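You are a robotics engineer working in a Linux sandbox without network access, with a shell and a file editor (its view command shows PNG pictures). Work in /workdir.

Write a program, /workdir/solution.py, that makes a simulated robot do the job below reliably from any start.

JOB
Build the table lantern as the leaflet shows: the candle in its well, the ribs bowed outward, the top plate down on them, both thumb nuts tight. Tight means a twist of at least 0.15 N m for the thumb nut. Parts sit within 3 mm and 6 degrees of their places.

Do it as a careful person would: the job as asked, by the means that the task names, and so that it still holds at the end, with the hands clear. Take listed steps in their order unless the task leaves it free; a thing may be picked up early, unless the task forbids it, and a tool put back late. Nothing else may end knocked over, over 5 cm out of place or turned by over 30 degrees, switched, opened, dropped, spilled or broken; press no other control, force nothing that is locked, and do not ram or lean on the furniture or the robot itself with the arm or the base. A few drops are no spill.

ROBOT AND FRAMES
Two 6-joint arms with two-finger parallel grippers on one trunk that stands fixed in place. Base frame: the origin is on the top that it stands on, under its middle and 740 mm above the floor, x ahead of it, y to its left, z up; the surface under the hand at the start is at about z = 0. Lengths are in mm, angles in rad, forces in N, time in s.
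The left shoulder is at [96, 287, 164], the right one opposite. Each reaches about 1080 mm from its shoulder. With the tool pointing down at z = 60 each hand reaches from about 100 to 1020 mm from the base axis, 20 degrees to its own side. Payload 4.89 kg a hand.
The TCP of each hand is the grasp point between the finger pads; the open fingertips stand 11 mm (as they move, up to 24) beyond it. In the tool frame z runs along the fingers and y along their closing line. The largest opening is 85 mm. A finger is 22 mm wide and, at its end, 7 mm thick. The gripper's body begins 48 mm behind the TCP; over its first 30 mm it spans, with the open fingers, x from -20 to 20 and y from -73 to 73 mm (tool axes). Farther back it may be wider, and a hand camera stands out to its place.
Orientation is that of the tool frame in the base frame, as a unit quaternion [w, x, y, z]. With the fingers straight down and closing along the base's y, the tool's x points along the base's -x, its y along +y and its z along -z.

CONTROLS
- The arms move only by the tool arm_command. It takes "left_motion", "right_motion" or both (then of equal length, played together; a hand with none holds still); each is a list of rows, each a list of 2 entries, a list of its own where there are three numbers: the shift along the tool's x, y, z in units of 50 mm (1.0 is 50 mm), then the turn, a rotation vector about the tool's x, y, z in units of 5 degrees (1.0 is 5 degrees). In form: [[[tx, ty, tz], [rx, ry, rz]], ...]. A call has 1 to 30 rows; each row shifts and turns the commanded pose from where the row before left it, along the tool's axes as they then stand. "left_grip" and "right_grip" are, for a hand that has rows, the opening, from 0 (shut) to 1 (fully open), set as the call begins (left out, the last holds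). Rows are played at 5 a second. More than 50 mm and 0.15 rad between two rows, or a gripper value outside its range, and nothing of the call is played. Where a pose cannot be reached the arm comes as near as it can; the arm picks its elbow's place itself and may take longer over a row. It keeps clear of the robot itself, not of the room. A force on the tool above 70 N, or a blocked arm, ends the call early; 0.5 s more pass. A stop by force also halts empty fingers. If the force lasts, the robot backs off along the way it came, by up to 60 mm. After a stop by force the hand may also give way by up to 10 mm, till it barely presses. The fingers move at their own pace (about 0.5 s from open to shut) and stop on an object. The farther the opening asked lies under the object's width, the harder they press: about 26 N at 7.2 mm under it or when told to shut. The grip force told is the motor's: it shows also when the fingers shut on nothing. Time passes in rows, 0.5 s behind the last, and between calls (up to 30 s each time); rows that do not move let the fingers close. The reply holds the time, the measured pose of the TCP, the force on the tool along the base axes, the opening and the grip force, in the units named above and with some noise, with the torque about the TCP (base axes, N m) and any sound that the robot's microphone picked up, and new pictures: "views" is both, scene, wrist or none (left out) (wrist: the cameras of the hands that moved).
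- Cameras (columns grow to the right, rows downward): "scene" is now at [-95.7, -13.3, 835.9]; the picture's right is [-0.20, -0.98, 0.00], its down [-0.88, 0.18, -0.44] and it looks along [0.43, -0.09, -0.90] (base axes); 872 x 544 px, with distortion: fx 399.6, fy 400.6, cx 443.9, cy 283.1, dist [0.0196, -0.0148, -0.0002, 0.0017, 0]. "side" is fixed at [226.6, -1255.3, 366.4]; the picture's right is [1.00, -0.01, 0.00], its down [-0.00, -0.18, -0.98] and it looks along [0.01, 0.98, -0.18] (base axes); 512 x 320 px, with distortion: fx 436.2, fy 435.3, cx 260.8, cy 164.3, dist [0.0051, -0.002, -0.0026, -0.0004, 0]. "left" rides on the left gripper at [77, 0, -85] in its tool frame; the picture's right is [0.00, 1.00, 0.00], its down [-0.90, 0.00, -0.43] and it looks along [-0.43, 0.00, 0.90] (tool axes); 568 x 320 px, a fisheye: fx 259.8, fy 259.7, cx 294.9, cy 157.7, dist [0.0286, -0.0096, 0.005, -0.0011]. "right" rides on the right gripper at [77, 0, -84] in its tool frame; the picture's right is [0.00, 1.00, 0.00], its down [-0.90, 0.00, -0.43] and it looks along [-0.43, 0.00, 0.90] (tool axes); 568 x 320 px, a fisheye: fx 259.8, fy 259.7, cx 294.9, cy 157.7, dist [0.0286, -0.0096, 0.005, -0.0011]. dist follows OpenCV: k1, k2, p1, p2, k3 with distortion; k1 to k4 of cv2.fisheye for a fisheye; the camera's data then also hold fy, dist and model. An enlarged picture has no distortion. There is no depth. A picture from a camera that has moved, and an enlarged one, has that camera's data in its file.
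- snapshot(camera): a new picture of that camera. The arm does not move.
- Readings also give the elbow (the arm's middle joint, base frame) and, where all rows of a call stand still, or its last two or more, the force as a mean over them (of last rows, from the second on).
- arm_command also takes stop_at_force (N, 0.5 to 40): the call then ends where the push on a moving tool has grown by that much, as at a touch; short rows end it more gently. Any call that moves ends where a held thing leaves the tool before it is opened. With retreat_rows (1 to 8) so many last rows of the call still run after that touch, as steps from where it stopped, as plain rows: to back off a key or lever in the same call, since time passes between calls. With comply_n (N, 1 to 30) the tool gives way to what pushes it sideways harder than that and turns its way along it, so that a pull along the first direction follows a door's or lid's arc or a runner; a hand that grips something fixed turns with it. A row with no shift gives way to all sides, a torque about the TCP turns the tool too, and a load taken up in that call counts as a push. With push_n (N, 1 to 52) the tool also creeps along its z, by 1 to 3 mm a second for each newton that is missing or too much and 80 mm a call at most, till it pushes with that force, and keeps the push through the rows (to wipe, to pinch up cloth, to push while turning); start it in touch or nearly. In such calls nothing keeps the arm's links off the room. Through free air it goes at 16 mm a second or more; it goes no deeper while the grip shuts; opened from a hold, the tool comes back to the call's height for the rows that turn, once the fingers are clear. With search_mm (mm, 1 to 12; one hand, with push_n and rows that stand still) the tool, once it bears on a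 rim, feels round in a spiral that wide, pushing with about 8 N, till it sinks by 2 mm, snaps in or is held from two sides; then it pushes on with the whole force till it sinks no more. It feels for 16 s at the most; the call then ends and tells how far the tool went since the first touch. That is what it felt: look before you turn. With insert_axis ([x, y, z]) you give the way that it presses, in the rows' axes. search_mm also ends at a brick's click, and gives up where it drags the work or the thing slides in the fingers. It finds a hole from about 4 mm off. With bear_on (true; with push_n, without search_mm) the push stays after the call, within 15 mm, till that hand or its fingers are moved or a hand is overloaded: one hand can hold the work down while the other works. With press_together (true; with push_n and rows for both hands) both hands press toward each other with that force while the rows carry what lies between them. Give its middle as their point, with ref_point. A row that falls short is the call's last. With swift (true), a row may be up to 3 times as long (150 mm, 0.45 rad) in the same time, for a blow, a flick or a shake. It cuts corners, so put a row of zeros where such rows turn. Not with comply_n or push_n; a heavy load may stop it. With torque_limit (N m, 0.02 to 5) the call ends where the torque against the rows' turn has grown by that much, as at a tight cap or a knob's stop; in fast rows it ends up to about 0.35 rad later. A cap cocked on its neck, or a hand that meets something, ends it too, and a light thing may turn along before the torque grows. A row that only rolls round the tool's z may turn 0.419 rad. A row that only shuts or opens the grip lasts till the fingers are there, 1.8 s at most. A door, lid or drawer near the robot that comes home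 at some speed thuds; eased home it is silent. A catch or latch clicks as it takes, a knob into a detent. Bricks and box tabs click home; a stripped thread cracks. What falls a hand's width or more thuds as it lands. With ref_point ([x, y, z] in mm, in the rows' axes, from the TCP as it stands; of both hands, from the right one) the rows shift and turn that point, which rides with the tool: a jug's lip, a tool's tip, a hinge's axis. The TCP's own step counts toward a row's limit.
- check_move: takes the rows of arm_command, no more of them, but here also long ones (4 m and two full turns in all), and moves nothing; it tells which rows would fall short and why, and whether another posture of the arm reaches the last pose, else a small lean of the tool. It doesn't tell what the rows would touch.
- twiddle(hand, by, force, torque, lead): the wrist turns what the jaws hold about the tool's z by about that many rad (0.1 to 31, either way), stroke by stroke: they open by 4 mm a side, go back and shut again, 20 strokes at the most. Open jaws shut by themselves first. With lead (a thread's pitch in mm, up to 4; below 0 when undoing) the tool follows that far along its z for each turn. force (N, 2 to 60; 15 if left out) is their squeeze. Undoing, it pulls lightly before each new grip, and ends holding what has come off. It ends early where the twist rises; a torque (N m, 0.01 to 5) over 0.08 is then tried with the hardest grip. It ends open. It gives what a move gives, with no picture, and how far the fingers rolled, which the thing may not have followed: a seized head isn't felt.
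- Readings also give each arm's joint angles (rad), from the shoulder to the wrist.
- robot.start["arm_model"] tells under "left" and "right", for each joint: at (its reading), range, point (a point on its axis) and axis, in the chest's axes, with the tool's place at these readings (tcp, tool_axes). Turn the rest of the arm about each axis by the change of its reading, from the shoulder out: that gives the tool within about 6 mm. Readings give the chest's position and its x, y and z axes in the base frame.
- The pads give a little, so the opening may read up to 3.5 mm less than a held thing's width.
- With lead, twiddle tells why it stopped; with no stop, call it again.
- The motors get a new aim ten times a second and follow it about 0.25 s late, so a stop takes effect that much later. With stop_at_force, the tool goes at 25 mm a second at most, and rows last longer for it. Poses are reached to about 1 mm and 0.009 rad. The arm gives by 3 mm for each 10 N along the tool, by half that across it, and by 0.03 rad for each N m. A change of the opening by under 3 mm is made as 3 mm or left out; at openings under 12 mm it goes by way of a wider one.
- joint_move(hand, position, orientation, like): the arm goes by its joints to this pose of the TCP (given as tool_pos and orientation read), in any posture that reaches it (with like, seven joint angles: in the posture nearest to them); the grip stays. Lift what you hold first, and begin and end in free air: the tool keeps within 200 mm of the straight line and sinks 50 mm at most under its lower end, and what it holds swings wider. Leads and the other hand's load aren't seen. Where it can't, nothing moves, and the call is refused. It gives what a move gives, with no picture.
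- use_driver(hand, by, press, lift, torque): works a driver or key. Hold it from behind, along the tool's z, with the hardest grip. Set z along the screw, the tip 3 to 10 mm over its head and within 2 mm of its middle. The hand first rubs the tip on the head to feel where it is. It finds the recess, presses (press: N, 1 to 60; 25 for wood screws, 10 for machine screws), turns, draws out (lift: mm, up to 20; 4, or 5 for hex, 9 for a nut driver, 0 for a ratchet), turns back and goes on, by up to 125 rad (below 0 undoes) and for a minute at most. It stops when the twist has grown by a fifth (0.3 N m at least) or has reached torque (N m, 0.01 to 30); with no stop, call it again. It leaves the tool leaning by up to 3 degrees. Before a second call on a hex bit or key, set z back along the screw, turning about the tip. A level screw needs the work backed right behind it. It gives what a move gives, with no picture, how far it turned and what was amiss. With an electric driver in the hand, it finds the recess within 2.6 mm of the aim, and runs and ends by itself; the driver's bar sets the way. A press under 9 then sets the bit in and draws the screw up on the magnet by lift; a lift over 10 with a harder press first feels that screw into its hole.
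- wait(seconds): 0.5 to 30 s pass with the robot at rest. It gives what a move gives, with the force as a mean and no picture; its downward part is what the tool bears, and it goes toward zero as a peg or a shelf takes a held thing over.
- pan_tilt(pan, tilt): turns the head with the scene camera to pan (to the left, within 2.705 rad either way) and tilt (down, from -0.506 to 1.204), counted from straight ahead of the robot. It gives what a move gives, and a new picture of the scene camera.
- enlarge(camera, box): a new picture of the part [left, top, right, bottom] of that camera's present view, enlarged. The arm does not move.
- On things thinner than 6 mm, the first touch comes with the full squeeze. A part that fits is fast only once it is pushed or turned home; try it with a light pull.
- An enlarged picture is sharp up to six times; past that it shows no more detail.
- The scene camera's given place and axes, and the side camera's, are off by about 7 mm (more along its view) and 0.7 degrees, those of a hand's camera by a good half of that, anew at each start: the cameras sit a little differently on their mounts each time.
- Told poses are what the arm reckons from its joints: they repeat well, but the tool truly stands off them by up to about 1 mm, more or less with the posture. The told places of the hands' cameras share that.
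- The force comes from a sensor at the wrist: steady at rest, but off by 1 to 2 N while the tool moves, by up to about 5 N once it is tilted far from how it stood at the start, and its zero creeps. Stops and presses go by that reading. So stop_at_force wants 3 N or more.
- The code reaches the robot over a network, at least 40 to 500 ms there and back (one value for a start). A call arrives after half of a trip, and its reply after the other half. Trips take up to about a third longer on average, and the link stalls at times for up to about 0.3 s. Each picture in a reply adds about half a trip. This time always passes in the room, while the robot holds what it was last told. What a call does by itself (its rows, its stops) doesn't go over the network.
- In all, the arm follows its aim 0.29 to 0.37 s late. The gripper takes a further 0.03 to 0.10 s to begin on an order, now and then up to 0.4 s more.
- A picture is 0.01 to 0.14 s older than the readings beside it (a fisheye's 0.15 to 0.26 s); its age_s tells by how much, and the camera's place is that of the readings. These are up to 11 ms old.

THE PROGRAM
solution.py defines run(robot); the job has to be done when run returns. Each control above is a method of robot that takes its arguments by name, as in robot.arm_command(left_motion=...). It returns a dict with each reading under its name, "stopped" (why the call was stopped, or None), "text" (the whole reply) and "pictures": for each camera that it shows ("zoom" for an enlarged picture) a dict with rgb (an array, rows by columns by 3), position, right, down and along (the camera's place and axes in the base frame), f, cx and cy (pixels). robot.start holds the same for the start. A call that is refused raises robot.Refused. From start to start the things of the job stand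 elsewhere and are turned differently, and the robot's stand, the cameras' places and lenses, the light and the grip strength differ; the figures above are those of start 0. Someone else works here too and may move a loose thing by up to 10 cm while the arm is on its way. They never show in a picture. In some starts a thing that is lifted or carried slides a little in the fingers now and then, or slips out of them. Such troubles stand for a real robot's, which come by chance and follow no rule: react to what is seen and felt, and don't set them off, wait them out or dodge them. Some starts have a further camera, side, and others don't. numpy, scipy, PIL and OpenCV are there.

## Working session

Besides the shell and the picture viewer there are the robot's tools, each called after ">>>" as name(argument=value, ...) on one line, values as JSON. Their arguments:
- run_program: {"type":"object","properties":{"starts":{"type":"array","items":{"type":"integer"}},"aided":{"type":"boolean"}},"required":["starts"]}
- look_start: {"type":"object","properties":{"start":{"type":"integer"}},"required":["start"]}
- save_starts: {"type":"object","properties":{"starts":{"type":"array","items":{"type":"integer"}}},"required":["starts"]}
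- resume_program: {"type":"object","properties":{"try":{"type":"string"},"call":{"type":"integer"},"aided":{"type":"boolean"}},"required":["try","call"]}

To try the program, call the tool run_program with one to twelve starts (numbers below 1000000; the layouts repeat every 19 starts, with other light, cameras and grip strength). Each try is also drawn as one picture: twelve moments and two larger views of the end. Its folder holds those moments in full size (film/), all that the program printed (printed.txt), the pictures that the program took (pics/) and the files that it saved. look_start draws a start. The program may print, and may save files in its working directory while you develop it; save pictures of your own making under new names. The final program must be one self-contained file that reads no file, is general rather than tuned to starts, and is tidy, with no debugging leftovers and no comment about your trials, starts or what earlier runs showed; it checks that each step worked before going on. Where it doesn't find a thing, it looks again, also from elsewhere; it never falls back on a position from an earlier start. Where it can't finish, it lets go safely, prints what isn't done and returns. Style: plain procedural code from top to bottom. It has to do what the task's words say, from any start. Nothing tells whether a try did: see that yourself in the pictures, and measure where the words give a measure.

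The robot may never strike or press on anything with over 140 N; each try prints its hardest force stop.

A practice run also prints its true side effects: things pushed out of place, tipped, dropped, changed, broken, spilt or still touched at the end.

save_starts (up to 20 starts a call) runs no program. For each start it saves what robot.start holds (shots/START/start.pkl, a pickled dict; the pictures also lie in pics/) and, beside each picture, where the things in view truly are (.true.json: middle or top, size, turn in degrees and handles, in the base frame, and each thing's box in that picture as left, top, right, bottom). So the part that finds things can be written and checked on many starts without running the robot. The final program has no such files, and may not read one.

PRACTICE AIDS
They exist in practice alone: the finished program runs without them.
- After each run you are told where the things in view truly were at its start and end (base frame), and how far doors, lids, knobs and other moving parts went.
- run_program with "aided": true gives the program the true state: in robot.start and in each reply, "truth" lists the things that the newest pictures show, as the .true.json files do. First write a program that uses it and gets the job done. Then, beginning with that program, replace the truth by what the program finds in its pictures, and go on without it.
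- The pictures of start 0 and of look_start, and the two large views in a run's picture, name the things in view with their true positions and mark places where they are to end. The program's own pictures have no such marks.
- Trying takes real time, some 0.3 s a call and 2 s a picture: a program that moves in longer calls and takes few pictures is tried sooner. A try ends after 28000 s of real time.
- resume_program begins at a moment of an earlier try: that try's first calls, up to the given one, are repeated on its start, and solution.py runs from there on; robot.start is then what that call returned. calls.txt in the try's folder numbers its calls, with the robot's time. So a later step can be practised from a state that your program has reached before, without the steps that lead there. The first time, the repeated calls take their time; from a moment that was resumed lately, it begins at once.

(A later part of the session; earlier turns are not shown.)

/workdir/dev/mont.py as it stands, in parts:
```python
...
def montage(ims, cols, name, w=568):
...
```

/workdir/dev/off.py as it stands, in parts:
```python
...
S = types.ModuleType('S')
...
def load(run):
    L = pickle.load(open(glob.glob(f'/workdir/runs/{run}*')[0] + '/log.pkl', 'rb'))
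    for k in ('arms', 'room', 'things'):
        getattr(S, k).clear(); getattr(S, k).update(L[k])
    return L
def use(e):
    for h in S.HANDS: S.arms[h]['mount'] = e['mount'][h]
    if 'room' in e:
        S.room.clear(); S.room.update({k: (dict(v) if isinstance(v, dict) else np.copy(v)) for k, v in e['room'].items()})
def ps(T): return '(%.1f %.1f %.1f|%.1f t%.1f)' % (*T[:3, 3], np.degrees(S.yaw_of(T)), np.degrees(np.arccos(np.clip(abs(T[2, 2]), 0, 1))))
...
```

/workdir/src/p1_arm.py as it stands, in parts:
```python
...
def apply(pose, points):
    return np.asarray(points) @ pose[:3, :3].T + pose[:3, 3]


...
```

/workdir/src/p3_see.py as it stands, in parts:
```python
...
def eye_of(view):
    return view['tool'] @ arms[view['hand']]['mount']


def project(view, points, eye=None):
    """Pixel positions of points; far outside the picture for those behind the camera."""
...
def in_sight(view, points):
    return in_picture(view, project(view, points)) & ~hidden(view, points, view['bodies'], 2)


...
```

```bash
cd /workdir && cat src/p5*.py
```

```text
# ---------------------------------------------------------------- choosing a grasp

ENTRY = {'rib': TENON, 'top': ROD_TOP - BASE_TOP - RIB_HEIGHT, 'candle': BASE_TOP - WELL_FLOOR,
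         'nut': ROD_TOP - PLATE_TOP}                             # how far it goes in, or down the rods
PROUD = {'rib': 2.5, 'top': 2.5, 'candle': 2.5, 'nut': 9}        # how far above its seat it may stay when put
LOOK_FROM = {'rib': 75, 'top': 130, 'candle': 110, 'nut': 60}    # how far behind its grasp the hand looks at it
NUT_GRASP = shift(z=27) @ turn(z=np.pi / 12) @ DOWN


def opening(kind, grasp):
    return grip_width(kind, grasp) + {'rib': 11, 'top': 24, 'candle': 16, 'nut': 14}[kind]


def usual_grasps(kind):
    """Ways to take a standing part from above: the tool's pose in the part's frame."""
    if kind == 'rib':
        return [shift(out, 0, RIB_HEIGHT - depth) @ DOWN for out, depth in ((20, 15), (20, 10), (14, 2), (8, -7))]
    if kind == 'top':
        return [shift(z=36) @ turn(z=yaw) @ DOWN for yaw in (-np.pi / 2, np.pi / 2)]
    return [turn(z=yaw) @ (shift(z=40) @ DOWN if kind == 'candle' else above(NUT_GRASP, -1)) for yaw in ALL_ROUND]


def pinches(kind):
    """Where fingers can shut on a part: a point between them, their closing line, and how far they reach below the point."""
    if kind == 'rib':
        heights = np.array([15, 30, 45, 56, 105])
        middles = rib_line(0, heights)
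        across = unit(np.cross([0, 1, 0], rib_line(0, heights + 1) - middles))
        return ([(middle, [0, 1, 0], reach) for middle in middles for reach in (5, 14)]
                + [(middle, line, reach) for middle, line in zip(middles[1:4], across[1:4]) for reach in (2, 8)])
    if kind == 'top':
        return [([0, 0, 36], [1, 0, 0], 24)]
    if kind == 'candle':
        return [([0, 0, z], line, reach) for line in polygon(1, 12)[:6] for z, reach in ((32, 15), (25, 8))]
    return [([0, 0, 10.5], line, reach) for line in polygon(1, 24)[1:12:2] for reach in (3.3, 8.5)]


def other_grasps(kind, pose):
    """Ways to take a part however it lies, also with the hand aslant."""
    grasps = []
    for point, line, reach in pinches(kind):
        for y in np.outer([1, -1], pose[:3, :3] @ line):
            z = unit(y[2] * y - UP)
            steep = shift(*apply(pose, point))
            steep[:3, :3] = np.c_[np.cross(y, z), y, z]
            for tilt in (0, 0.4, -0.4, 0.8, -0.8) if abs(y[2]) < 0.75 else ():
                aside = -11 * tilt / 0.8   # the more aslant, the more it is the finger's corner that reaches down
                grasp = inverse(pose) @ steep @ shift(z=reach - (11 - abs(aside)) * abs(np.sin(tilt))) @ turn(y=tilt)
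                grasps.append(grasp @ shift(-aside, 0, -finger_tip(grip_width(kind, grasp))))
    return grasps


def room_to_put(hand, name, grasp, seats):
    """The hand's clearance at each seat (in the base's frame). Parts are put only with the hand about upright."""
    if grasp[2, 2] > -0.93:
        return np.full(len(seats), -1000)
    goals = things['base']['pose'] @ np.array(seats) @ grasp
    return rooms_at(hand, goals, opening(things[name]['kind'], grasp), (0, 30, 80), skip=[name])


def righting_tilt(grasp):
    """The hand's tilt about its closing line at which a part in this grasp is upright."""
    return np.arctan2(grasp[2, 0], -grasp[2, 2])


def grasp_merit(hand, name, grasp, seats):
    """How good it is to take the part like this. A grasp that needs changing before the part is put counts less."""
    kind, goal = things[name]['kind'], things[name]['pose'] @ grasp
    take_room = rooms_at(hand, goal, opening(kind, grasp), (0, 30, 60), (20, 45, LOOK_FROM[kind]), [name])[0]
    if take_room < 1:
        return -np.inf
    lowest = goal[2, 3] + finger_tip(0) * goal[2, 2] - 11 * abs(goal[2, 0])
    merit = min(take_room, 15) / 3 - (lowest - things[name]['pose'][2, 3]) / 2 - effort(hand, behind(goal, 75))[0] / 2
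    put_room = room_to_put(hand, name, grasp, seats).max()
    if put_room > 1 and (kind != 'nut' or grasp[2, 2] < -0.99):
        return merit + min(put_room, 6)
    if kind != 'rib':
        return merit - 20 - 6 * righting_tilt(grasp)**2
    return merit - 20 + 10 * goal[2, 2]**2 if grasp[2, 3] + finger_tip(6) * grasp[2, 2] < 65 else -np.inf


def choose(kind, seats, whim):
    """The part to take next, with the hand and the grasp. The larger the whim, the more the choice is left to chance."""
    fallen = [name for name in loose(kind) if not standing(things[name]['pose'])]
    rounds = [(fallen, True), ([name for name in loose(kind) if name not in fallen], False), (loose(kind), True)]
    for names, aslant in rounds:
        options = [(grasp_merit(hand, name, grasp, seats) + whim * dice.normal(), hand, name, grasp) for name in names
                   for grasp in (other_grasps(kind, things[name]['pose']) if aslant else usual_grasps(kind)) for hand in HANDS]
        for merit, hand, name, grasp in sorted(options, key=lambda option: -option[0])[:8]:
            goal = things[name]['pose'] @ grasp
            if merit > -np.inf and plan(hand, behind(goal, LOOK_FROM[kind]), [goal], opening(kind, grasp)):
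                return hand, name, grasp
    raise Trouble(f'neither hand can get at the {kind}')


# ---------------------------------------------------------------- taking and putting

def align(robot, hand, goal, tool=None, point=(0, 0, 0)):
    """Nudges the hand until a point of the tool's frame stands where it is to be at the goal pose."""
    for _ in range(5):
        pose = tool_pose(hand)
        if tool is not None:
            pose[:3, :3] = tool[:3, :3]
        error = apply(goal, point) - apply(pose, point)
        if (abs(error) < [0.55, 0.55, 0.9]).all():
            break
        slide(robot, hand, shift(*error * 0.8) @ arms[hand]['aim'], 10)


def grab(robot, hand, name, grasp):
    """Goes to a part, looks at it and shuts the fingers on it."""
    arm, kind = arms[hand], things[name]['kind']
    goal, width = things[name]['pose'] @ grasp, opening(kind, grasp)
    set_fingers(robot, hand, width)
    go(robot, hand, behind(goal, LOOK_FROM[kind]), [goal], alone=arms[OTHER[hand]]['load'] == name)
    examine(robot, hand, name)
    goal = things[name]['pose'] @ grasp
    if rooms_at(hand, goal, width, backs=(20, 50), skip=[name])[0] < 0:
        raise Trouble(f'no room to take the {name}')
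    slide(robot, hand, behind(goal, 50))
    align(robot, hand, behind(goal, 50))
    if slide(robot, hand, behind(arm['aim'], -50), 8, stop_at_force=10) and apart(tool_pose(hand), goal)[0] > 3:
        things[name]['lost'] = True
        raise Trouble(f'the fingers met something on the way to the {name}')
    set_fingers(robot, hand, 0)
    hold = inverse(tool_pose(hand)) @ things[name]['pose']
    arm.update(load=name, hold=shift(y=-(hold @ grasp)[1, 3]) @ hold, mishaps=0)


def take(robot, hand, name, grasp):
    grab(robot, hand, name, grasp)
    check_load(robot, hand)
    slide(robot, hand, above(arms[hand]['aim'], 15), 4)
    slide(robot, hand, above(arms[hand]['aim'], 45), 15)


def let_go(robot, hand):
    """Opens the fingers round the part, and draws them off it."""
    arm = arms[hand]
    kind = things[arm['load']]['kind']
    arm['load'] = None
    set_fingers(robot, hand, opening(kind, inverse(arm['hold'])))
    slide(robot, hand, behind(arm['aim'], 40), 10)
    slide(robot, hand, behind(arm['aim'], LOOK_FROM[kind] - 40))


def line_up(robot, hand, seat):
    """Brings the part to just above where it enters its seat (in the base's frame)."""
    arm = arms[hand]
    name = arm['load']
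    kind = things[name]['kind']

    def goal(height):
        pose = things['base']['pose'] @ seat @ inverse(arm['hold'])
        if rooms_at(hand, pose, grip_width(kind, inverse(arm['hold'])), skip=[name])[0] < -1:
            raise Trouble(f'no room to put the {name} as it sits in the fingers')
        return above(pose, ENTRY[kind] + height)

    for height in (8, 2):
        check_load(robot, hand)
        examine_lantern(robot, hand)
        slide(robot, hand, goal(height), 10)
    tool = check_load(robot, hand)
    align(robot, hand, goal(2), tool, arm['hold'][:3, 3])


def put(robot, hand, seat):
    """Lowers the part into its seat until it is felt and seen to be in."""
    arm = arms[hand]
    name = arm['load']
    kind = things[name]['kind']
    goal = above(things['base']['pose'] @ seat, ENTRY[kind]) @ inverse(arm['hold'])
    go(robot, hand, above(goal, 45) @ shift(y=9), [goal])
    for offset in ((0, 0), (0, 0), (1.8, 0), (-1.8, 0), (0, 1.5), (0, -1.5), (3.5, 0), (-3.5, 0)):
        line_up(robot, hand, seat @ shift(*offset))
        touched = slide(robot, hand, above(arm['aim'], -ENTRY[kind] - 10), 1.5, stop_at_force=6)
        check_load(robot, hand)
        height = things[name]['pose'][2, 3] - seat[2, 3]
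        if touched and height < PROUD[kind]:
            return
        slide(robot, hand, above(arm['aim'], ENTRY[kind] + 20 - height), 5)
    raise Trouble(f'the {name} does not go home')


def take_note_of_seat(name):
    """Counts a part as installed if, as last seen, it sits in a vacant seat."""
    thing = things[name]
    kind = thing['kind']
    placing = inverse(things['base']['pose']) @ thing['pose']
    for seat in vacant(kind):
        off = inverse(seat) @ placing
        turned = abs(yaw_of(nearest_turn(off, kind, np.eye(4))))
        if np.hypot(*off[:2, 3]) < 2.5 and abs(off[2, 3]) < PROUD[kind] and off[2, 2] > np.cos(0.08) and (turned < 0.08 or kind == 'nut'):
            thing['seat'] = seat @ shift(z=off[2, 3]) @ turn(z=yaw_of(off)) if kind == 'nut' else seat
            thing['pose'] = things['base']['pose'] @ thing['seat']
            return


def check_seat(robot, hand, name):
    """Makes sure that a part that was let go sits in its seat."""
    thing = things[name]
    thing['lost'] = True
    examine_lantern(robot, hand)
    thing['pose'], sure = measure(robot, hand, name, [2, 2, 3, 0.03, 0.03, 0.03], 2)
    if sure:
        thing['lost'] = False
        take_note_of_seat(name)
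    if 'seat' not in thing:
        raise Trouble(f'the {name} does not sit right')


# ---------------------------------------------------------------- changing a grasp

def set_down(robot, hand):
    """Sets the part down on a free spot of the table, upright if the grasp allows it, or else a quarter turn nearer to that."""
    arm = arms[hand]
    name = arm['load']
    kind, grasp = things[name]['kind'], inverse(arm['hold'])
    upright = righting_tilt(grasp)
    tilt = next(tilt for tilt in (upright, upright - np.sign(upright) * np.pi / 2, 0) if abs(tilt) < 1)
    tool = turn(y=tilt) @ DOWN
    part = placed(tool @ arm['hold'], BALLS[kind])
    tool = shift(*-part[:, :2].mean(0), -(part[:, 2] - part[:, 3]).min()) @ tool
    middle = things['base']['pose'][:3, 3]
    spots = ground((150, 480, middle[1] - 330, middle[1] + 330), 25, 0).reshape(-1, 3)
    balls = obstacles(hand)
    free = (cdist(spots, balls[:, :3]) - balls[:, 3]).min(1) - np.ptp(BALLS[kind][:, :3], axis=0).max() / 2
    merits = np.minimum(free, 75) - 0.1 * np.linalg.norm(spots - [330, middle[1], 0], axis=1) + 3 * dice.normal(size=len(spots))
    for index in np.argsort(-merits)[:60]:
        goals = np.array([shift(*spots[index]) @ turn(z=yaw) @ tool for yaw in ALL_ROUND])
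        spare = rooms_at(hand, goals, opening(kind, grasp), (6, 60), (40, LOOK_FROM[kind]), [name])
        goal = goals[(np.minimum(spare, 15) - effort(hand, goals)).argmax()]
        routes = free[index] > 20 and spare.max() > 8 and plan(hand, above(goal, 60), [above(goal, 6)])
        if routes:
            drive(robot, routes)
            slide(robot, hand, above(goal, -40), 3, stop_at_force=5)
            return let_go(robot, hand)
    raise Trouble(f'nowhere to set the {name} down')


def hand_over(robot, giver, seats):
    """Passes a rib to the other hand, which takes it by its top."""
    taker, name = OTHER[giver], arms[giver]['load']
    held = inverse(arms[giver]['hold'])
    grasp = max(usual_grasps('rib'), key=lambda grasp: min(room_to_put(taker, name, grasp, seats).max(), 6) - grasp[2, 3] / 4)
    between = unit(held[:3, 2] + grasp[:3, 2])
    tipped = turn(*unit(np.cross(UP, between)) * np.arccos(-between[2])) @ shift(-16, 0, -RIB_HEIGHT / 2)
    middle = things['base']['pose'][:3, 3]
    spots = np.vstack([ground((230, 480, middle[1] - 300, middle[1] + 301), 75, z).reshape(-1, 3) for z in (130, 220, 310)])
    poses = np.array([shift(*spot) @ turn(z=yaw) @ tipped for spot in spots for yaw in ALL_ROUND])
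    poses = poses[rooms_at(taker, poses @ grasp, 17, (0, 40), [LOOK_FROM['rib']], [name]) > 12]
    poses = poses[rooms_at(giver, poses @ held, 33, backs=[LOOK_FROM['rib']], load=load_balls(giver)) > 12]
    merits = (np.minimum(np.linalg.norm(poses[:, :2, 3] - middle[:2], axis=1), 200) - poses[:, 2, 3]) / 60
    merits += 0.3 * dice.normal(size=len(poses)) - effort(giver, poses @ held) / 2
    for pose in poses[np.argsort(-merits)]:
        joints = joints_for(taker, [behind(pose @ grasp, back) for back in (0, 40, LOOK_FROM['rib'])])
        spare = clearance(taker, joints, arm_balls(giver, joints_for(giver, pose @ held)[0]), 17)
        routes = (spare > [0, 12, 12]).all() and plan(giver, pose @ held)
        if routes:
            drive(robot, routes)
            check_load(robot, giver)
            grab(robot, taker, name, grasp)
            if not holds(taker):
                raise Trouble(f'the {taker} hand has missed the {name}')
            let_go(robot, giver)
            check_load(robot, taker)
            return
    raise Trouble(f'the hands cannot meet to pass the {name}')


def install(robot, whim, kind, seats, count):
    """Takes a part of this kind and puts it into one of the seats, or changes the grasp on it first.
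    Returns whether so many of its kind are installed."""
    if PARTS[kind] - len(loose(kind)) >= count:
        return True
    seats = vacant(kind, seats)
    if not any(arms[hand]['load'] for hand in HANDS):
        take(robot, *choose(kind, seats, whim))
    hand = next(hand for hand in HANDS if arms[hand]['load'])
    arm = arms[hand]
    name, grasp = arm['load'], inverse(arm['hold'])
    spare = room_to_put(hand, name, grasp, seats)
    if arm['mishaps'] < 3 and spare.max() > 0:
        merits = np.minimum(spare, 6) - effort(hand, things['base']['pose'] @ np.array(seats) @ grasp) / 10
        put(robot, hand, seats[(merits + (spare > 0) * whim * dice.random(len(seats))).argmax()])
        let_go(robot, hand)
        check_seat(robot, hand, name)
    elif arm['mishaps'] < 3 and kind == 'rib':
        hand_over(robot, hand, seats)
    else:
        set_down(robot, hand)
    return 'seat' in things[name]


# ---------------------------------------------------------------- the nuts

def grip_nut(robot, hand, name, like):
    """Shuts the fingers on two flats of a nut that is on its rod, with the hand turned about like this."""
    thing = things[name]
    pose, sure = measure(robot, hand, name, [2, 2, 3, 0.01, 0.01, 0.2], 2)
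    if not sure:
        things['top']['lost'] = True
        raise Trouble(f'cannot see the {name} on its rod')
    base = shift(*(pose - thing['pose'])[:2, 3]) @ things['base']['pose']
    thing.update(pose=level(pose), seat=inverse(base) @ level(pose))
    carry_along(name)
    goal = nearest_turn(thing['pose'], 'nut', like @ inverse(NUT_GRASP)) @ NUT_GRASP
    slide(robot, hand, goal, 10)
    align(robot, hand, goal)
    set_fingers(robot, hand, 0)
    if abs(readings[hand + '_width'] - grip_width('nut', NUT_GRASP)) > 4:
        raise Trouble(f'the fingers have missed the {name}')


def free_stroke(hand, name):
    """The longest run of poses through which this hand can roll while it holds the nut."""
    joints = joints_for(hand, things[name]['pose'] @ NUT_GRASP)[0]
    poses = posture(hand, [[*joints[:5], arms[hand]['side'] * roll] for roll in np.linspace(-2.6, 2.85, 21)])[0]
    free = rooms_at(hand, poses, 39, (0, 60), skip=[name]) > 1
    return poses[max((run[free[run]] for run in np.split(np.arange(len(free)), np.flatnonzero(~free))), key=len)]


def screw_down(robot, whim, name):
    """Screws a nut down its rod, stroke by stroke, until it meets the top plate."""
    thing = things[name]
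    strokes = {hand: free_stroke(hand, name) for hand in HANDS}
    hand = max(HANDS, key=lambda hand: len(strokes[hand]) - effort(hand, thing['pose'] @ NUT_GRASP)[0] + 3 * whim * dice.normal())
    if len(strokes[hand]) < 6:
        raise Trouble(f'no room to turn the {name}')
    arm, (first, last) = arms[hand], wrist_roll(hand, strokes[hand][[0, -1]])
    set_fingers(robot, hand, 39)
    go(robot, hand, above(strokes[hand][0], 60), strokes[hand][::2])
    examine_lantern(robot, hand)
    for _ in range(int(75 / (last - first))):
        grip_nut(robot, hand, name, arm['aim'])
        hold, near = inverse(tool_pose(hand)) @ thing['pose'], thing['pose'][2, 3] < PLATE_TOP + 1.7
        stopped = roll(robot, hand, last, 0.15 if near else 0.3, push_n=6, torque_limit=0.1)
        thing['pose'] = level(tool_pose(hand) @ hold)
        thing['seat'] = inverse(things['base']['pose']) @ thing['pose']
        set_fingers(robot, hand, 39)
        if stopped and near:
            slide(robot, hand, above(arm['aim'], 60), 15)
            examine_lantern(robot, hand)
            return True
        slide(robot, hand, above(arm['aim'], 2))
        roll(robot, hand, first)
    raise Trouble(f'the {name} does not run down')


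def working_poses(name, whim):
    """Ways to tighten a nut, the best first: the hand that turns it, the pose from which it does,
    and the pose in which the other hand bears on the top plate."""
    nut, top = things[name]['pose'], things['top']['pose']
    side = -np.sign((inverse(top) @ nut)[0, 3])
    rests = np.array([shift(*spot) @ turn(z=heading) @ turn(y=tilt) @ DOWN @ turn(z=spin) @ shift(z=-finger_tip(0))
                      for spot in apply(top, [[28 * side, 48, 6], [28 * side, -48, 6]])
                      for heading in ALL_ROUND for tilt in (0.35, 0.55, 0.75) for spin in ALL_ROUND[::3]])
    grips = np.array([level(nut) @ turn(z=-yaw) @ NUT_GRASP for yaw in ALL_ROUND])
    options = []
    for hand in HANDS:
        other = OTHER[hand]
        alone = rooms_at(other, rests, 0, (25, 200))
        free, alone = rests[alone > 5], alone[alone > 5]
        joints, rolls = joints_for(other, above(free, 25)), wrist_roll(hand, grips)
        spare = np.array([clearance(other, joints, arm_balls(hand, posture), 0) for posture in joints_for(hand, grips)])
        spare = np.min([np.roll(spare, -step, 0) for step in range(-1, 5)], axis=0)
        spare[(rolls < -2.7) | (rolls > 1.1) | (rooms_at(hand, grips, 39, (3, 60), skip=[name]) < 0)] = -1
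        for rest, gap, gaps in zip(free, alone, spare.T):
            if gaps.max() > 5:
                merit = min(gaps.max(), 35) + min(gap, 20) - 15 * rest[2, 2] - effort(other, rest)[0] + 3 * whim * dice.normal()
                options.append((merit, hand, grips[gaps.argmax()], rest))
    return [option[1:] for option in sorted(options, key=lambda option: -option[0])]


def tighten(robot, whim, name):
    """One hand bears on the top plate, so that the lantern cannot turn, while the other twists the nut tight."""
    for hand in HANDS:
        set_fingers(robot, hand, 39)
    options = working_poses(name, whim)
    if not options:
        raise Trouble(f'the hands cannot both get at the {name}')
    hand, grip, rest = options[0]
    other = OTHER[hand]
    set_fingers(robot, other, 0)
    go(robot, hand, above(grip, 60), [grip])
    examine_lantern(robot, hand)
    go(robot, other, above(rest, 25), alone=True)
    if not slide(robot, other, above(rest, -8), 2, stop_at_force=5):
        raise Trouble('the fingers do not find the top plate')
    slide(robot, other, above(arms[other]['aim'], -4), 1)
    for twist in (0.24, 0.24, 0.24, 0.2, 0.2, 0.17):
        grip_nut(robot, hand, name, grip)
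        reply = note(robot.twiddle(hand=hand, by=1.5, lead=PITCH, torque=twist, force=60))
        arms[hand].update(aim=tool_pose(hand), width=readings[hand + '_width'])
        set_fingers(robot, hand, 39)
        slide(robot, hand, above(arms[hand]['aim'], 60), 15)
        if 'rose to the torque asked for' in reply['text'].lower() + (reply['stopped'] or ''):
            slide(robot, other, above(arms[other]['aim'], 30), 10)
            return True
    raise Trouble(f'the {name} does not get tight')


# ---------------------------------------------------------------- the job

def recover(robot):
    """After a mishap: frees the hands, and finds whatever has been dropped or moved."""
    for hand in HANDS:
        arm = arms[hand]
        arm['mishaps'] += 1
        if arm['load'] and not holds(hand):
            things[arm['load']]['lost'] = True
            arm['load'] = None
        if not arm['load'] and readings[hand + '_gripper_force'] > 5 and readings[hand + '_width'] > 2:
            set_fingers(robot, hand, min(readings[hand + '_width'] + 14, 85))
    for hand in sorted(HANDS, key=lambda hand: arms[hand]['load'] is not None):
        aim = arms[hand]['aim']
        if not arms[hand]['load'] and aim[2, 2] > -0.95 and rooms_at(hand, behind(aim, 50), arms[hand]['width'])[0] > 0:
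            slide(robot, hand, behind(aim, 50), 15)
        rise(robot, hand, np.clip(280 - aim[2, 3], 0, 150))
    held = [arms[hand]['load'] for hand in HANDS]
    for name in [name for name in things if things[name].get('lost') and name not in held]:
        find_again(robot, name)
        if 'seat' not in things[name]:
            take_note_of_seat(name)


def persist(robot, step, *arguments):
    """Repeats a step until it says that it is done, and puts things right after each mishap."""
    mishaps, upset = 0, False
    for _ in range(16):
        try:
            if upset:
                recover(robot)
            upset = False
            if step(robot, max(mishaps - 1, 0), *arguments):
                return
        except (Trouble, robot.Refused) as trouble:
            print(trouble)
            mishaps, upset = mishaps + 1, True
    raise Trouble('too many mishaps')


def run(robot):
    get_ready(robot)
    survey(robot)
    persist(robot, install, 'candle', SEATS['candle'], 1)
    for count in range(1, 7):
        persist(robot, install, 'rib', SEATS['rib'][:3 if count <= 3 else 6], count)
    persist(robot, install, 'top', SEATS['top'], 1)
    for count in (1, 2):
        persist(robot, install, 'nut', SEATS['nut'], count)
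    for step in (screw_down, tighten):
        for name in ('nut 1', 'nut 2'):
            persist(robot, step, name)
```

```bash
cd /workdir && cat dev/debug.py dev/off.py dev/x7.py dev/build.sh dev/lg.sh dev/mkstate.py dev/fits.py dev/plan.py; nproc; free -g; ls runs | tail -15
```

```text
# ================= development logging (not part of the program)
import pickle, copy, time as _time, traceback as _tb
np.set_printoptions(suppress=True, precision=2, linewidth=200)
_states = {}
_log = open('log.txt', 'w', buffering=1)
_fits, _spots, _depth, _calls, _scores, _quiet, _truth = [], [], [0], [0], [], [0], {}
def _p(*a): print('%4d %4.0f' % (_calls[0], readings.get('clock', 0)) + ' ' * _depth[0], *a, file=_log)
def _ps(T): return '(%.1f %.1f %.1f|%.1f t%.1f)' % (*T[:3, 3], np.degrees(yaw_of(T)), np.degrees(np.arccos(np.clip(abs(T[2, 2]), 0, 1))))
def _short(a):
    if isinstance(a, np.ndarray): return _ps(a) if a.shape == (4, 4) else str(a) if a.size < 7 else '..'
    if isinstance(a, (list, tuple)): return '[' + ' '.join(map(_short, a)) + ']' if len(a) < 7 else '[%d]' % len(a)
    if isinstance(a, (float, np.floating)): return '%.2f' % a
    if isinstance(a, (str, int, bool, np.bool_)) or a is None: return str(a)
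    return ''
def _trace(name):
    f = globals().get(name)
    if f is None: return
    def g(*a, **k):
        if name in DUMP_STATE: _states[_calls[0]] = copy.deepcopy((arms, things, room, readings))
        _p(name, *map(_short, a)); _depth[0] += 1
        try:
            r = f(*a, **k)
            if r is not None: _p('->', _short(r))
            return r
        except Trouble as e:
            if not hasattr(e, 'seen'): e.seen = 1; _p('TROUBLE', e)
            raise
        finally: _depth[0] -= 1
    globals()[name] = g
for _n in TRACE: _trace(_n)
_fit = fit_edges
def fit_edges(views, kind, guess, slack, reach, *a, **k):
    r = _fit(views, kind, guess, slack, reach, *a, **k)
    if _quiet[0] == 2: _tmp.append(dict(views=views, kind=kind, guess=guess, slack=slack, reach=reach, a=a, k=k, r=r, mount={h: arms[h]['mount'] for h in HANDS}))
    if _quiet[0]: return r
    d = inverse(guess) @ r[0]
    _p('fit#%d' % len(_fits), kind, '%.2f' % r[1], _ps(r[0]), d[:3, 3], np.degrees(rotvec(d)))
    _fits.append(dict(views=views, kind=kind, guess=guess, slack=slack, reach=reach, a=a, k=k, r=r, mount={h: arms[h]['mount'] for h in HANDS}))
    return r
_spot = spot
def spot(views, kind, count, *a, **k):
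    r = _spot(views, kind, count, *a, **k)
    _p('spot#%d' % len(_spots), kind, len(views))
    _scores[:] = [s for s, p in r]
    _spots.append(dict(views=list(views), kind=kind, count=count, a=a, room=copy.deepcopy(room), mount={h: arms[h]['mount'] for h in HANDS}))
    return r[:count]
_confirm = confirm
def confirm(views, kind, pose):
    _quiet[0] = 1; r = _confirm(views, kind, pose); _quiet[0] = 0
    sc = _scores.pop(0) if _scores else 0
    if sc + r[1] > LIKELY[kind] - 0.2: _p('  cand %.2f+%.2f=%.2f' % (sc, r[1], sc + r[1]), _ps(r[0]), '' if sc + r[1] > LIKELY[kind] else 'no')
    return r
_check = check_load
def check_load(robot, hand):
    _quiet[0] = 2; h0 = arms[hand]['hold']; _tmp.clear()
    try: return _check(robot, hand)
    finally:
        _quiet[0] = 0
        if _tmp:
            f = max(_tmp, key=lambda f: f['r'][1]); d = inverse(h0) @ arms[hand]['hold']
            _p(' load#%d' % len(_fits), f['kind'], '%.2f (first %.2f)' % (f['r'][1], _tmp[0]['r'][1]), _ps(things[arms[hand]['load']]['pose']), d[:3, 3], np.degrees(rotvec(d)), 'SLID' if abs(d[2, 3]) > 2 else ''); _fits.append(f)
_tmp = []
_map = map_room
def map_room(views):
    r = _map(views)
    _p('room', room['walls'], *['%.2f(%d %d|%d)' % (s, *p[:2, 3], np.degrees(yaw_of(p))) for s, p in r or []])
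    return r
_play = play
def play(robot, hand, poses, **k):
    r = _play(robot, hand, poses, **k)
    if r or any('grip' not in x for x in k): _p('play', hand, k, _ps(tool_pose(hand)), 'short', (tool_pose(hand) - poses[-1])[:3, 3], 'F', readings[hand + '_ft_force'], 'w', readings[hand + '_width'], (r or '')[:150])
    return r
class _Robot:
    def __init__(s, robot): s.robot = robot; s.start = robot.start; s.Refused = robot.Refused
    def __getattr__(s, n):
        def f(**k):
            try: r = getattr(s.robot, n)(**k)
            finally: _calls[0] += 1
            if n in ('twiddle',) or 'search_mm' in k or 'torque_limit' in k:
                h = k.get('hand') or ('left' if 'left_motion' in k else 'right'); _p(n, {a: b for a, b in k.items() if 'motion' not in a}, r[h + '_tool_pos'], 'roll', r[h + '_joint angles'][-1], 'F', r['left_ft_force'], r['right_ft_force'], 'T', r[h + '_wrist_torque'][2], r[h + '_gripper_force'], '|'.join(l for l in r['text'].split('\n') if not l.startswith(('left', 'right', 'chest', 'head', 'clock')))[:130])
            if 'truth' in r: _truth[_calls[0]] = r['truth']
            return r
        return f
_run = run
_calls[0] = globals().get('FIRST_CALL', 0)
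def run(robot):
    t = _time.time()
    try: _run(_Robot(robot))
    except Exception: print('\n'.join(l[:150] for l in _tb.format_exc().split('\n') if '^^' not in l and '~~' not in l and ', in g' not in l and 'f(*a' not in l)[-500:], file=_log); print(_tb.format_exc().split('\n')[-2])
    _p('end; real', round(_time.time() - t), 'cpu', round(_time.process_time()))
    for v in [v for f in _fits + _spots for v in f['views']]: v.pop('tones', None)
    pickle.dump(dict(fits=_fits, spots=_spots, arms=arms, room=room, things=things, calls=_calls[0], states=_states, truth=_truth), open('log.pkl', 'wb'))
import sys, pickle, glob, cv2, numpy as np, time, types
np.set_printoptions(suppress=True, precision=2, linewidth=200)
S = types.ModuleType('S')
src = ''.join(open(f).read() for f in sorted(glob.glob('/workdir/src/p*.py')))
exec(compile(src, 'src', 'exec'), S.__dict__)
sys.path.insert(0, '/workdir/dev')
from mont import montage
def load(run):
    L = pickle.load(open(glob.glob(f'/workdir/runs/{run}*')[0] + '/log.pkl', 'rb'))
    for k in ('arms', 'room', 'things'):
        getattr(S, k).clear(); getattr(S, k).update(L[k])
    return L
def use(e):
    for h in S.HANDS: S.arms[h]['mount'] = e['mount'][h]
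    if 'room' in e:
        S.room.clear(); S.room.update({k: (dict(v) if isinstance(v, dict) else np.copy(v)) for k, v in e['room'].items()})
def ps(T): return '(%.1f %.1f %.1f|%.1f t%.1f)' % (*T[:3, 3], np.degrees(S.yaw_of(T)), np.degrees(np.arccos(np.clip(abs(T[2, 2]), 0, 1))))
def show(m): return ' '.join('%.2f(%d %d|%d)' % (s, *p[:2, 3], np.degrees(S.yaw_of(p))) for s, p in m)
def draw(view, kind, pose, balls=np.zeros((0, 4)), size=568):
    im = np.ascontiguousarray(view['rgb'][..., ::-1]); k = size / im.shape[1]
    im = cv2.resize(im, None, fx=k, fy=k, interpolation=cv2.INTER_CUBIC)
    f = S.find_edges(view, S.eye_of(view), S.EDGES[kind], pose, balls, 0.6)
    if f is not None:
        px = S.project(view, S.apply(pose, f[0])); ok = f[4] & (abs(((px - f[1]) * f[2]).sum(1) / f[3]) < 0.3)
        for p, o in zip(px, ok): cv2.circle(im, tuple(np.round(((p + 0.5) * k - 0.5) * 16).astype(int)), 20, (0, 255, 0) if o else (0, 0, 255), -1, cv2.LINE_AA, 4)
    return im

def drop(robot, kind, seats, low, high):
    hand, name, grasp = choose(kind, seats, 0)
    take(robot, hand, name, grasp)
    start, base = things[name]['pose'][:3, 3], things['base']['pose'][:3, 3]
    for k in range(30):
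        u = dice.random() ** 1.5
        goal = arms[hand]['aim'].copy()
        goal[:2, 3] += u * (base - start)[:2] + dice.normal(size=2) * 12
        goal[2, 3] += dice.uniform(low, high)
        routes = rooms_at(hand, goal, arms[hand]['width'], load=load_balls(hand))[0] > 3 and plan(hand, goal)
        if routes: break
    drive(robot, routes)
    arms[hand]['load'] = None
    _p('DROP', name, _ps(things[name]['pose']))
    set_fingers(robot, hand, opening(kind, grasp) - 6)
    rise(robot, hand, 100)
    thing = things.pop(name)
    x, y, _ = thing['pose'][:3, 3]
    views, zooms = [], []
    for k in range(4):
        h = look_over(robot, (x, y, 0), 300, ALL_ROUND[3 * k:3 * k + 3])
        if h:
            views.append(snapshot(robot, h))
            tr = [t for t in _truth[_calls[0] - 0 if _calls[0] in _truth else max(_truth)] if {'rib': 'rib', 'nut': 'nut', 'candle': 'candle', 'top': 'top plate'}[kind] in t['name']]
            known = [apply(t['pose'], {'rib': [6, 0, 57], 'nut': [0, 0, 8]}[kind]) for t in things.values() if t['kind'] == kind] + _fallen
            tr = [t for t in tr if all(np.linalg.norm(t['centre'] - q) > 14 for q in known)]
            if tr:
                r = {'rib': 72, 'nut': 16, 'candle': 40, 'top': 80}[kind]
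                zooms.append((tr[0], close_up(robot, h, tr[0]['centre'] + r * np.vstack([polygon(1, 8), [[0, 0, 0.5]]]))))
    if zooms: _fallen.append(np.array(zooms[0][0]['centre'])); print(name, 'from', thing['pose'][:3, 3].round(), {k: zooms[0][0][k] for k in ('centre', 'tilt', 'foot_top_z')})
    else: print(name, 'unseen')
    _drops.append(dict(name=name, kind=kind, last=thing['pose'], views=views, zooms=zooms, things=copy.deepcopy(things), room=copy.deepcopy(room), mount={h: arms[h]['mount'] for h in HANDS}))
    if zooms: room['fixed']['fallen ' + name] = np.array([[*zooms[0][0]['centre'], {'rib': 50, 'nut': 13, 'candle': 30, 'top': 60}[kind]]])

_drops, _fallen = [], []
def run(robot):
    global dice
    dice = np.random.default_rng(int(abs(robot.start['left_tool_pos'][0] + robot.start['pictures']['left']['rgb'].sum())))
    get_ready(robot)
    survey(robot)
    for kind, low, high in (('nut', 0, 170), ('nut', 0, 170), ('candle', 0, 130), ('rib', -30, 100)):
        try: drop(robot, kind, SEATS[kind], low, high)
        except Trouble as e:
            print(kind, e)
            for h in HANDS: arms[h]['load'] = None; rise(robot, h, 100)
    for d in _drops:
        for v in d['views']: v.pop('tones', None)
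    pickle.dump(_drops, open('drops.pkl', 'wb'))
#!/bin/bash
# usage: build.sh [extra.py ...]   (development build with logging)
cd /workdir
{ cat src/p*.py; echo; echo "TRACE = 'calibrate choose take put look_over search screw_down tighten recover find_again hand_over set_down restore let_go check_seat'.split(); DUMP_STATE = ('choose',)"; for f in "$@"; do cat $f; done; cat dev/debug.py; } > solution.py
python3 -m py_compile solution.py
#!/bin/bash
# compact log of a run
f=$(ls -d /workdir/runs/$1*/ | head -1)log.txt
grep -v "  -> \|choose\|cand \|spot#\|search \| room " $f | grep -v "fit#[0-9]* base 0.[89]\|fit#[0-9]* base 1.0\|fit#[0-9]* rods\|load#[0-9]* rib 0.[89]. (first 0.[89]\|stop_at_force.: 10.*w [0-9.]* $" | cut -c1-${2:-150}
# usage: mkstate.py RUN [CALL]  -> dev/state.py with the program's state at that call (default: the end)
import sys, pickle, zlib, base64, glob, numpy as np
L = pickle.load(open(glob.glob(f'/workdir/runs/{sys.argv[1]}*')[0] + '/log.pkl', 'rb'))
print('states at', list(L['states']), 'end', L['calls'])
call = int(sys.argv[2]) if len(sys.argv) > 2 else L['calls']
st = L['states'][call][:3] if call != L['calls'] else (L['arms'], L['things'], L['room'])
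for a in st[0].values(): a['lens'] = dict(a['lens'], rgb=np.zeros_like(a['lens']['rgb']))
open('/workdir/dev/state.py', 'w').write(f'''
FIRST_CALL = {call}
def restore(robot):
    import pickle, zlib, base64
    for d, v in zip((arms, things, room), pickle.loads(zlib.decompress(base64.b64decode({base64.b64encode(zlib.compress(pickle.dumps(st)))!r})))): d.update(v)
    note(robot.wait(seconds=0.5))
''')
import sys; sys.path.insert(0,'/workdir/dev')
from off import *
L=load(sys.argv[1]); ims=[]
for i in sys.argv[2:]:
    f=L['fits'][int(i)]; use(f)
    im=draw(f['views'][0],f['kind'],f['r'][0],*(f['a'][:1]),size=500)
    cv2.putText(im,'%s %s %.2f'%(i,f['kind'],f['r'][1]),(5,20),0,0.6,(255,255,0),2); ims.append(im)
montage(ims,min(len(ims),4 if len(ims)>6 else 3),'/workdir/tmp/a.png',500)
import sys; sys.path.insert(0,'/workdir/dev')
from off import *
def plot(ax_size=460, extra=(), title=''):
    k=ax_size/1300; im=np.full((int(900*k),ax_size,3),255,np.uint8)
    def P(p): return (int((650-p[1])*k),int((800-p[0])*k))
    def balls(b,c):
        for x in b[np.argsort(b[:,2])]: cv2.circle(im,P(x),max(1,int(x[3]*k)),c,1)
    for key,b in S.room['fixed'].items(): balls(b,(170,170,170))
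    for n,t in S.things.items(): balls(S.placed(t['pose'],S.BALLS[t['kind']]),{'rib':(128,128,0),'nut':(0,0,255),'candle':(255,0,255)}.get(t['kind'],(0,160,220)))
    for h in S.HANDS: cv2.circle(im,P(S.arms[h]['foot']),int(76*k),(255,0,0),1)
    for b in extra: balls(b,(255,120,0))
    cv2.line(im,P([S.room['walls'][0],700]),P([S.room['walls'][0],-700]),(0,0,0)); cv2.line(im,P([800,S.room['walls'][1]]),P([-100,S.room['walls'][1]]),(0,0,0))
    cv2.putText(im,title,(3,14),0,0.5,(0,0,0)); return im
if __name__=='__main__':
    ims=[]
    for st in (101,111,112,104,109,102):
        L=load('033_start%d'%st); ims.append(plot(520,[S.arm_balls(h,S.joints_for(h,S.arms[h]['aim']))[::2] for h in S.HANDS if np.isfinite(S.joints_for(h,S.arms[h]['aim'])).all()],str(st)))
    cv2.imwrite('/workdir/tmp/a.png',np.vstack([np.hstack(ims[:3]),np.hstack(ims[3:])]))
2
               total        used        free      shared  buff/cache   available
Mem:               3           0           3           0           0           3
Swap:              0           0           0
033_start108
033_start109
033_start110
033_start111
033_start112
034_start113
034_start114
034_start115
034_start116
034_start117
034_start118
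034_start119
034_start120
034_start121
034_start122
```

```bash
cd /workdir && python3 - <<'E'
import json,glob
f=sorted(glob.glob('shots/*/pics/*scene*.true.json'))[0]
print(f)
for t in json.load(open(f)) if isinstance(json.load(open(f)),list) else json.load(open(f))['things']:
    print({k:v for k,v in t.items() if k!='box'})
E
ls dev tmp | head -100; cat dev/rect.py dev/mont.py
```

```text
shots/0/pics/000_scene.true.json
{'name': 'lantern base', 'centre': [242.0, 20.0, 78.0], 'size': [164.0, 142.0, 156.0], 'yaw': -153.0, 'tilt': 0, 'foot_top_z': [0.0, 156.0]}
{'name': 'electric candle', 'centre': [393.0, 296.0, 35.0], 'size': [38.0, 38.0, 69.0], 'yaw': 33.0, 'tilt': 0, 'foot_top_z': [0.0, 69.0]}
{'name': 'lantern rib', 'centre': [270.0, 226.0, 75.0], 'size': [41.0, 6.0, 137.0], 'yaw': 90.0, 'tilt': 0, 'foot_top_z': [7.0, 144.0]}
{'name': 'lantern rib', 'centre': [315.0, 226.0, 75.0], 'size': [41.0, 6.0, 137.0], 'yaw': 90.0, 'tilt': 0, 'foot_top_z': [7.0, 144.0]}
{'name': 'lantern rib', 'centre': [360.0, 226.0, 75.0], 'size': [41.0, 6.0, 137.0], 'yaw': 90.0, 'tilt': 0, 'foot_top_z': [7.0, 144.0]}
{'name': 'lantern rib', 'centre': [270.0, -127.0, 75.0], 'size': [41.0, 6.0, 137.0], 'yaw': -90.0, 'tilt': 0, 'foot_top_z': [7.0, 144.0]}
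{'name': 'lantern rib', 'centre': [315.0, -127.0, 75.0], 'size': [41.0, 6.0, 137.0], 'yaw': -90.0, 'tilt': 0, 'foot_top_z': [7.0, 144.0]}
{'name': 'lantern rib', 'centre': [360.0, -127.0, 75.0], 'size': [41.0, 6.0, 137.0], 'yaw': -90.0, 'tilt': 0, 'foot_top_z': [7.0, 144.0]}
{'name': 'top plate', 'centre': [242.0, -310.0, 24.0], 'size': [152.0, 132.0, 48.0], 'yaw': 177.0, 'tilt': 0, 'foot_top_z': [0.0, 48.0]}
{'name': 'thumb nut', 'centre': [170.0, 161.0, 8.0], 'size': [26.0, 26.0, 15.0], 'yaw': -126.0, 'tilt': 0, 'foot_top_z': [0.0, 15.0]}
{'name': 'thumb nut', 'centre': [184.0, 228.0, 8.0], 'size': [26.0, 26.0, 15.0], 'yaw': -90.0, 'tilt': 0, 'foot_top_z': [0.0, 15.0]}
{'name': 'leaflet', 'centre': [543.0, -7.0, 133.0], 'size': [420.0, 193.0, 265.0], 'yaw': -87.0, 'tilt': 0, 'foot_top_z': [0.0, 265.0]}
dev:
build.sh
debug.py
e1.py
e2.py
e3.py
e4.py
e5.py
e6.py
e7.py
e8.py
e9.py
fake.py
fit0.py
fits.py
geo1.py
geo2.py
geo3.py
lg.sh
lib0.py
mkstate.py
mont.py
off.py
plan.py
rect.py
state.py
t1.py
t2.py
t3.py
t4.py
t5.py
t6.py
t_maps.py
t_wp.py
x1.py
x2.py
x3.py
x4.py
x5.py
x6.py
x7.py

tmp:
a.png
a.py
b.png
c.png
fing.pkl
fit0.pkl
log.pkl
log.txt
m0.png
m12.png
m18.png
m6.png
from fit0 import *
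def rectify(cam, O, U, V, ur, vr, s=5, grid=10):
    us=np.arange(ur[0],ur[1],1/s); vs=np.arange(vr[1],vr[0],-1/s)
    a,b=np.meshgrid(us,vs)
    P=np.array(O,float)+a[...,None]*np.array(U,float)+b[...,None]*np.array(V,float)
    q=project(cam,P).reshape(a.shape+(2,)).astype(np.float32)
    im=cv2.remap(cam['rgb'][...,::-1].copy(),q[...,0],q[...,1],cv2.INTER_CUBIC)
    im=(255*(im/255.)**0.7).astype(np.uint8)
    if grid:
        ov=im.copy()
        for u in np.arange(np.ceil(ur[0]/grid)*grid,ur[1],grid):
            x=int(round((u-ur[0])*s)); cv2.line(ov,(x,0),(x,im.shape[0]),(255,255,255),1); cv2.putText(im,'%g'%u,(x+1,10),0,0.35,(0,0,255))
        for v in np.arange(np.ceil(vr[0]/grid)*grid,vr[1],grid):
            y=int(round((vr[1]-v)*s)); cv2.line(ov,(0,y),(im.shape[1],y),(255,255,255),1); cv2.putText(im,'%g'%v,(0,y-1),0,0.35,(0,0,255))
        im=cv2.addWeighted(im,0.8,ov,0.2,0)
    return im
import sys, pickle, glob, cv2, numpy as np
def montage(ims, cols, name, w=568):
    ims=[cv2.resize(x,(w,int(x.shape[0]*w/x.shape[1])),interpolation=cv2.INTER_AREA) if x.shape[1]!=w else x for x in ims]
    rows=[]
    for i in range(0,len(ims),cols):
        g=ims[i:i+cols]; h=max(x.shape[0] for x in g)
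        o=np.zeros((h,w*cols,3),np.uint8)
        for j,x in enumerate(g): o[:x.shape[0],j*w:j*w+w]=x
        rows.append(o)
    cv2.imwrite(name,np.vstack(rows))
def last(): return sorted(glob.glob('runs/*'),key=lambda s:int(s.split('/')[1].split('_')[0]))[-1]
if __name__=='__main__':
    L=pickle.load(open(last()+'/log.pkl','rb'))
    print([(i,l['tag'],'box' in l) for i,l in enumerate(L)])
    montage([L[int(i)]['cam']['rgb'][...,::-1] for i in sys.argv[2:]],3,sys.argv[1])
```

```bash
cd /workdir && cat > dev/t7.py <<'E'
import sys; sys.path.insert(0,'/workdir/dev')
from off import *
def rectify(view, T, ur, vr, s=3, grid=10):
    us=np.arange(ur[0],ur[1],1/s); vs=np.arange(vr[1],vr[0],-1/s)
    a,b=np.meshgrid(us,vs)
    P=S.apply(T,np.dstack([a,b,0*a]))
    q=S.project(view,P).astype(np.float32)
    im=cv2.remap(view['rgb'][...,::-1].copy(),q[...,0],q[...,1],cv2.INTER_CUBIC)
    ov=im.copy()
    for u in np.arange(np.ceil(ur[0]/grid)*grid,ur[1],grid):
        x=int(round((u-ur[0])*s)); cv2.line(ov,(x,0),(x,im.shape[0]),(255,255,255),1); cv2.putText(im,'%g'%u,(x+1,10),0,0.3,(0,0,255))
    for v in np.arange(np.ceil(vr[0]/grid)*grid,vr[1],grid):
        y=int(round((vr[1]-v)*s)); cv2.line(ov,(0,y),(im.shape[1],y),(255,255,255),1); cv2.putText(im,'%g'%v,(0,y-1),0,0.3,(0,0,255))
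    return cv2.addWeighted(im,0.75,ov,0.25,0)
if __name__=='__main__':
    L=load('034_start119'); e=L['spots'][-1]; use(e)
    D=pickle.load(open('runs/034_start119/drops.pkl','rb'))
    ribs=[t['pose'] for t in D[0]['things'].values() if t['kind']=='rib']
    P=np.array([r[:3,3] for r in ribs]); d=np.sort(np.linalg.norm(P[:,None]-P[None],axis=2),axis=1)[:,2]
    mids=np.argsort(d)[:2]; ims=[]
    views=e['views']+[v for x in D for v in x['views']]
    for m in mids:
        T=ribs[m]; print(ps(T))
        pts=S.apply(T,[[x,y,0] for x in(-40,40) for y in (-70,70)])
        vs=sorted([v for v in views if S.in_sight(v,pts).all()],key=lambda v:np.linalg.norm(S.eye_of(v)[:2,3]-T[:2,3]))[:3]
        ims+=[rectify(v,T,(-70,70),(-90,90)) for v in vs]
    montage(ims,3,'tmp/a.png',420)
E
python3 dev/t7.py
```

```text
(315.3 -120.4 18.0|-90.2 t0.0)
(315.5 221.4 18.0|91.5 t0.0)
```

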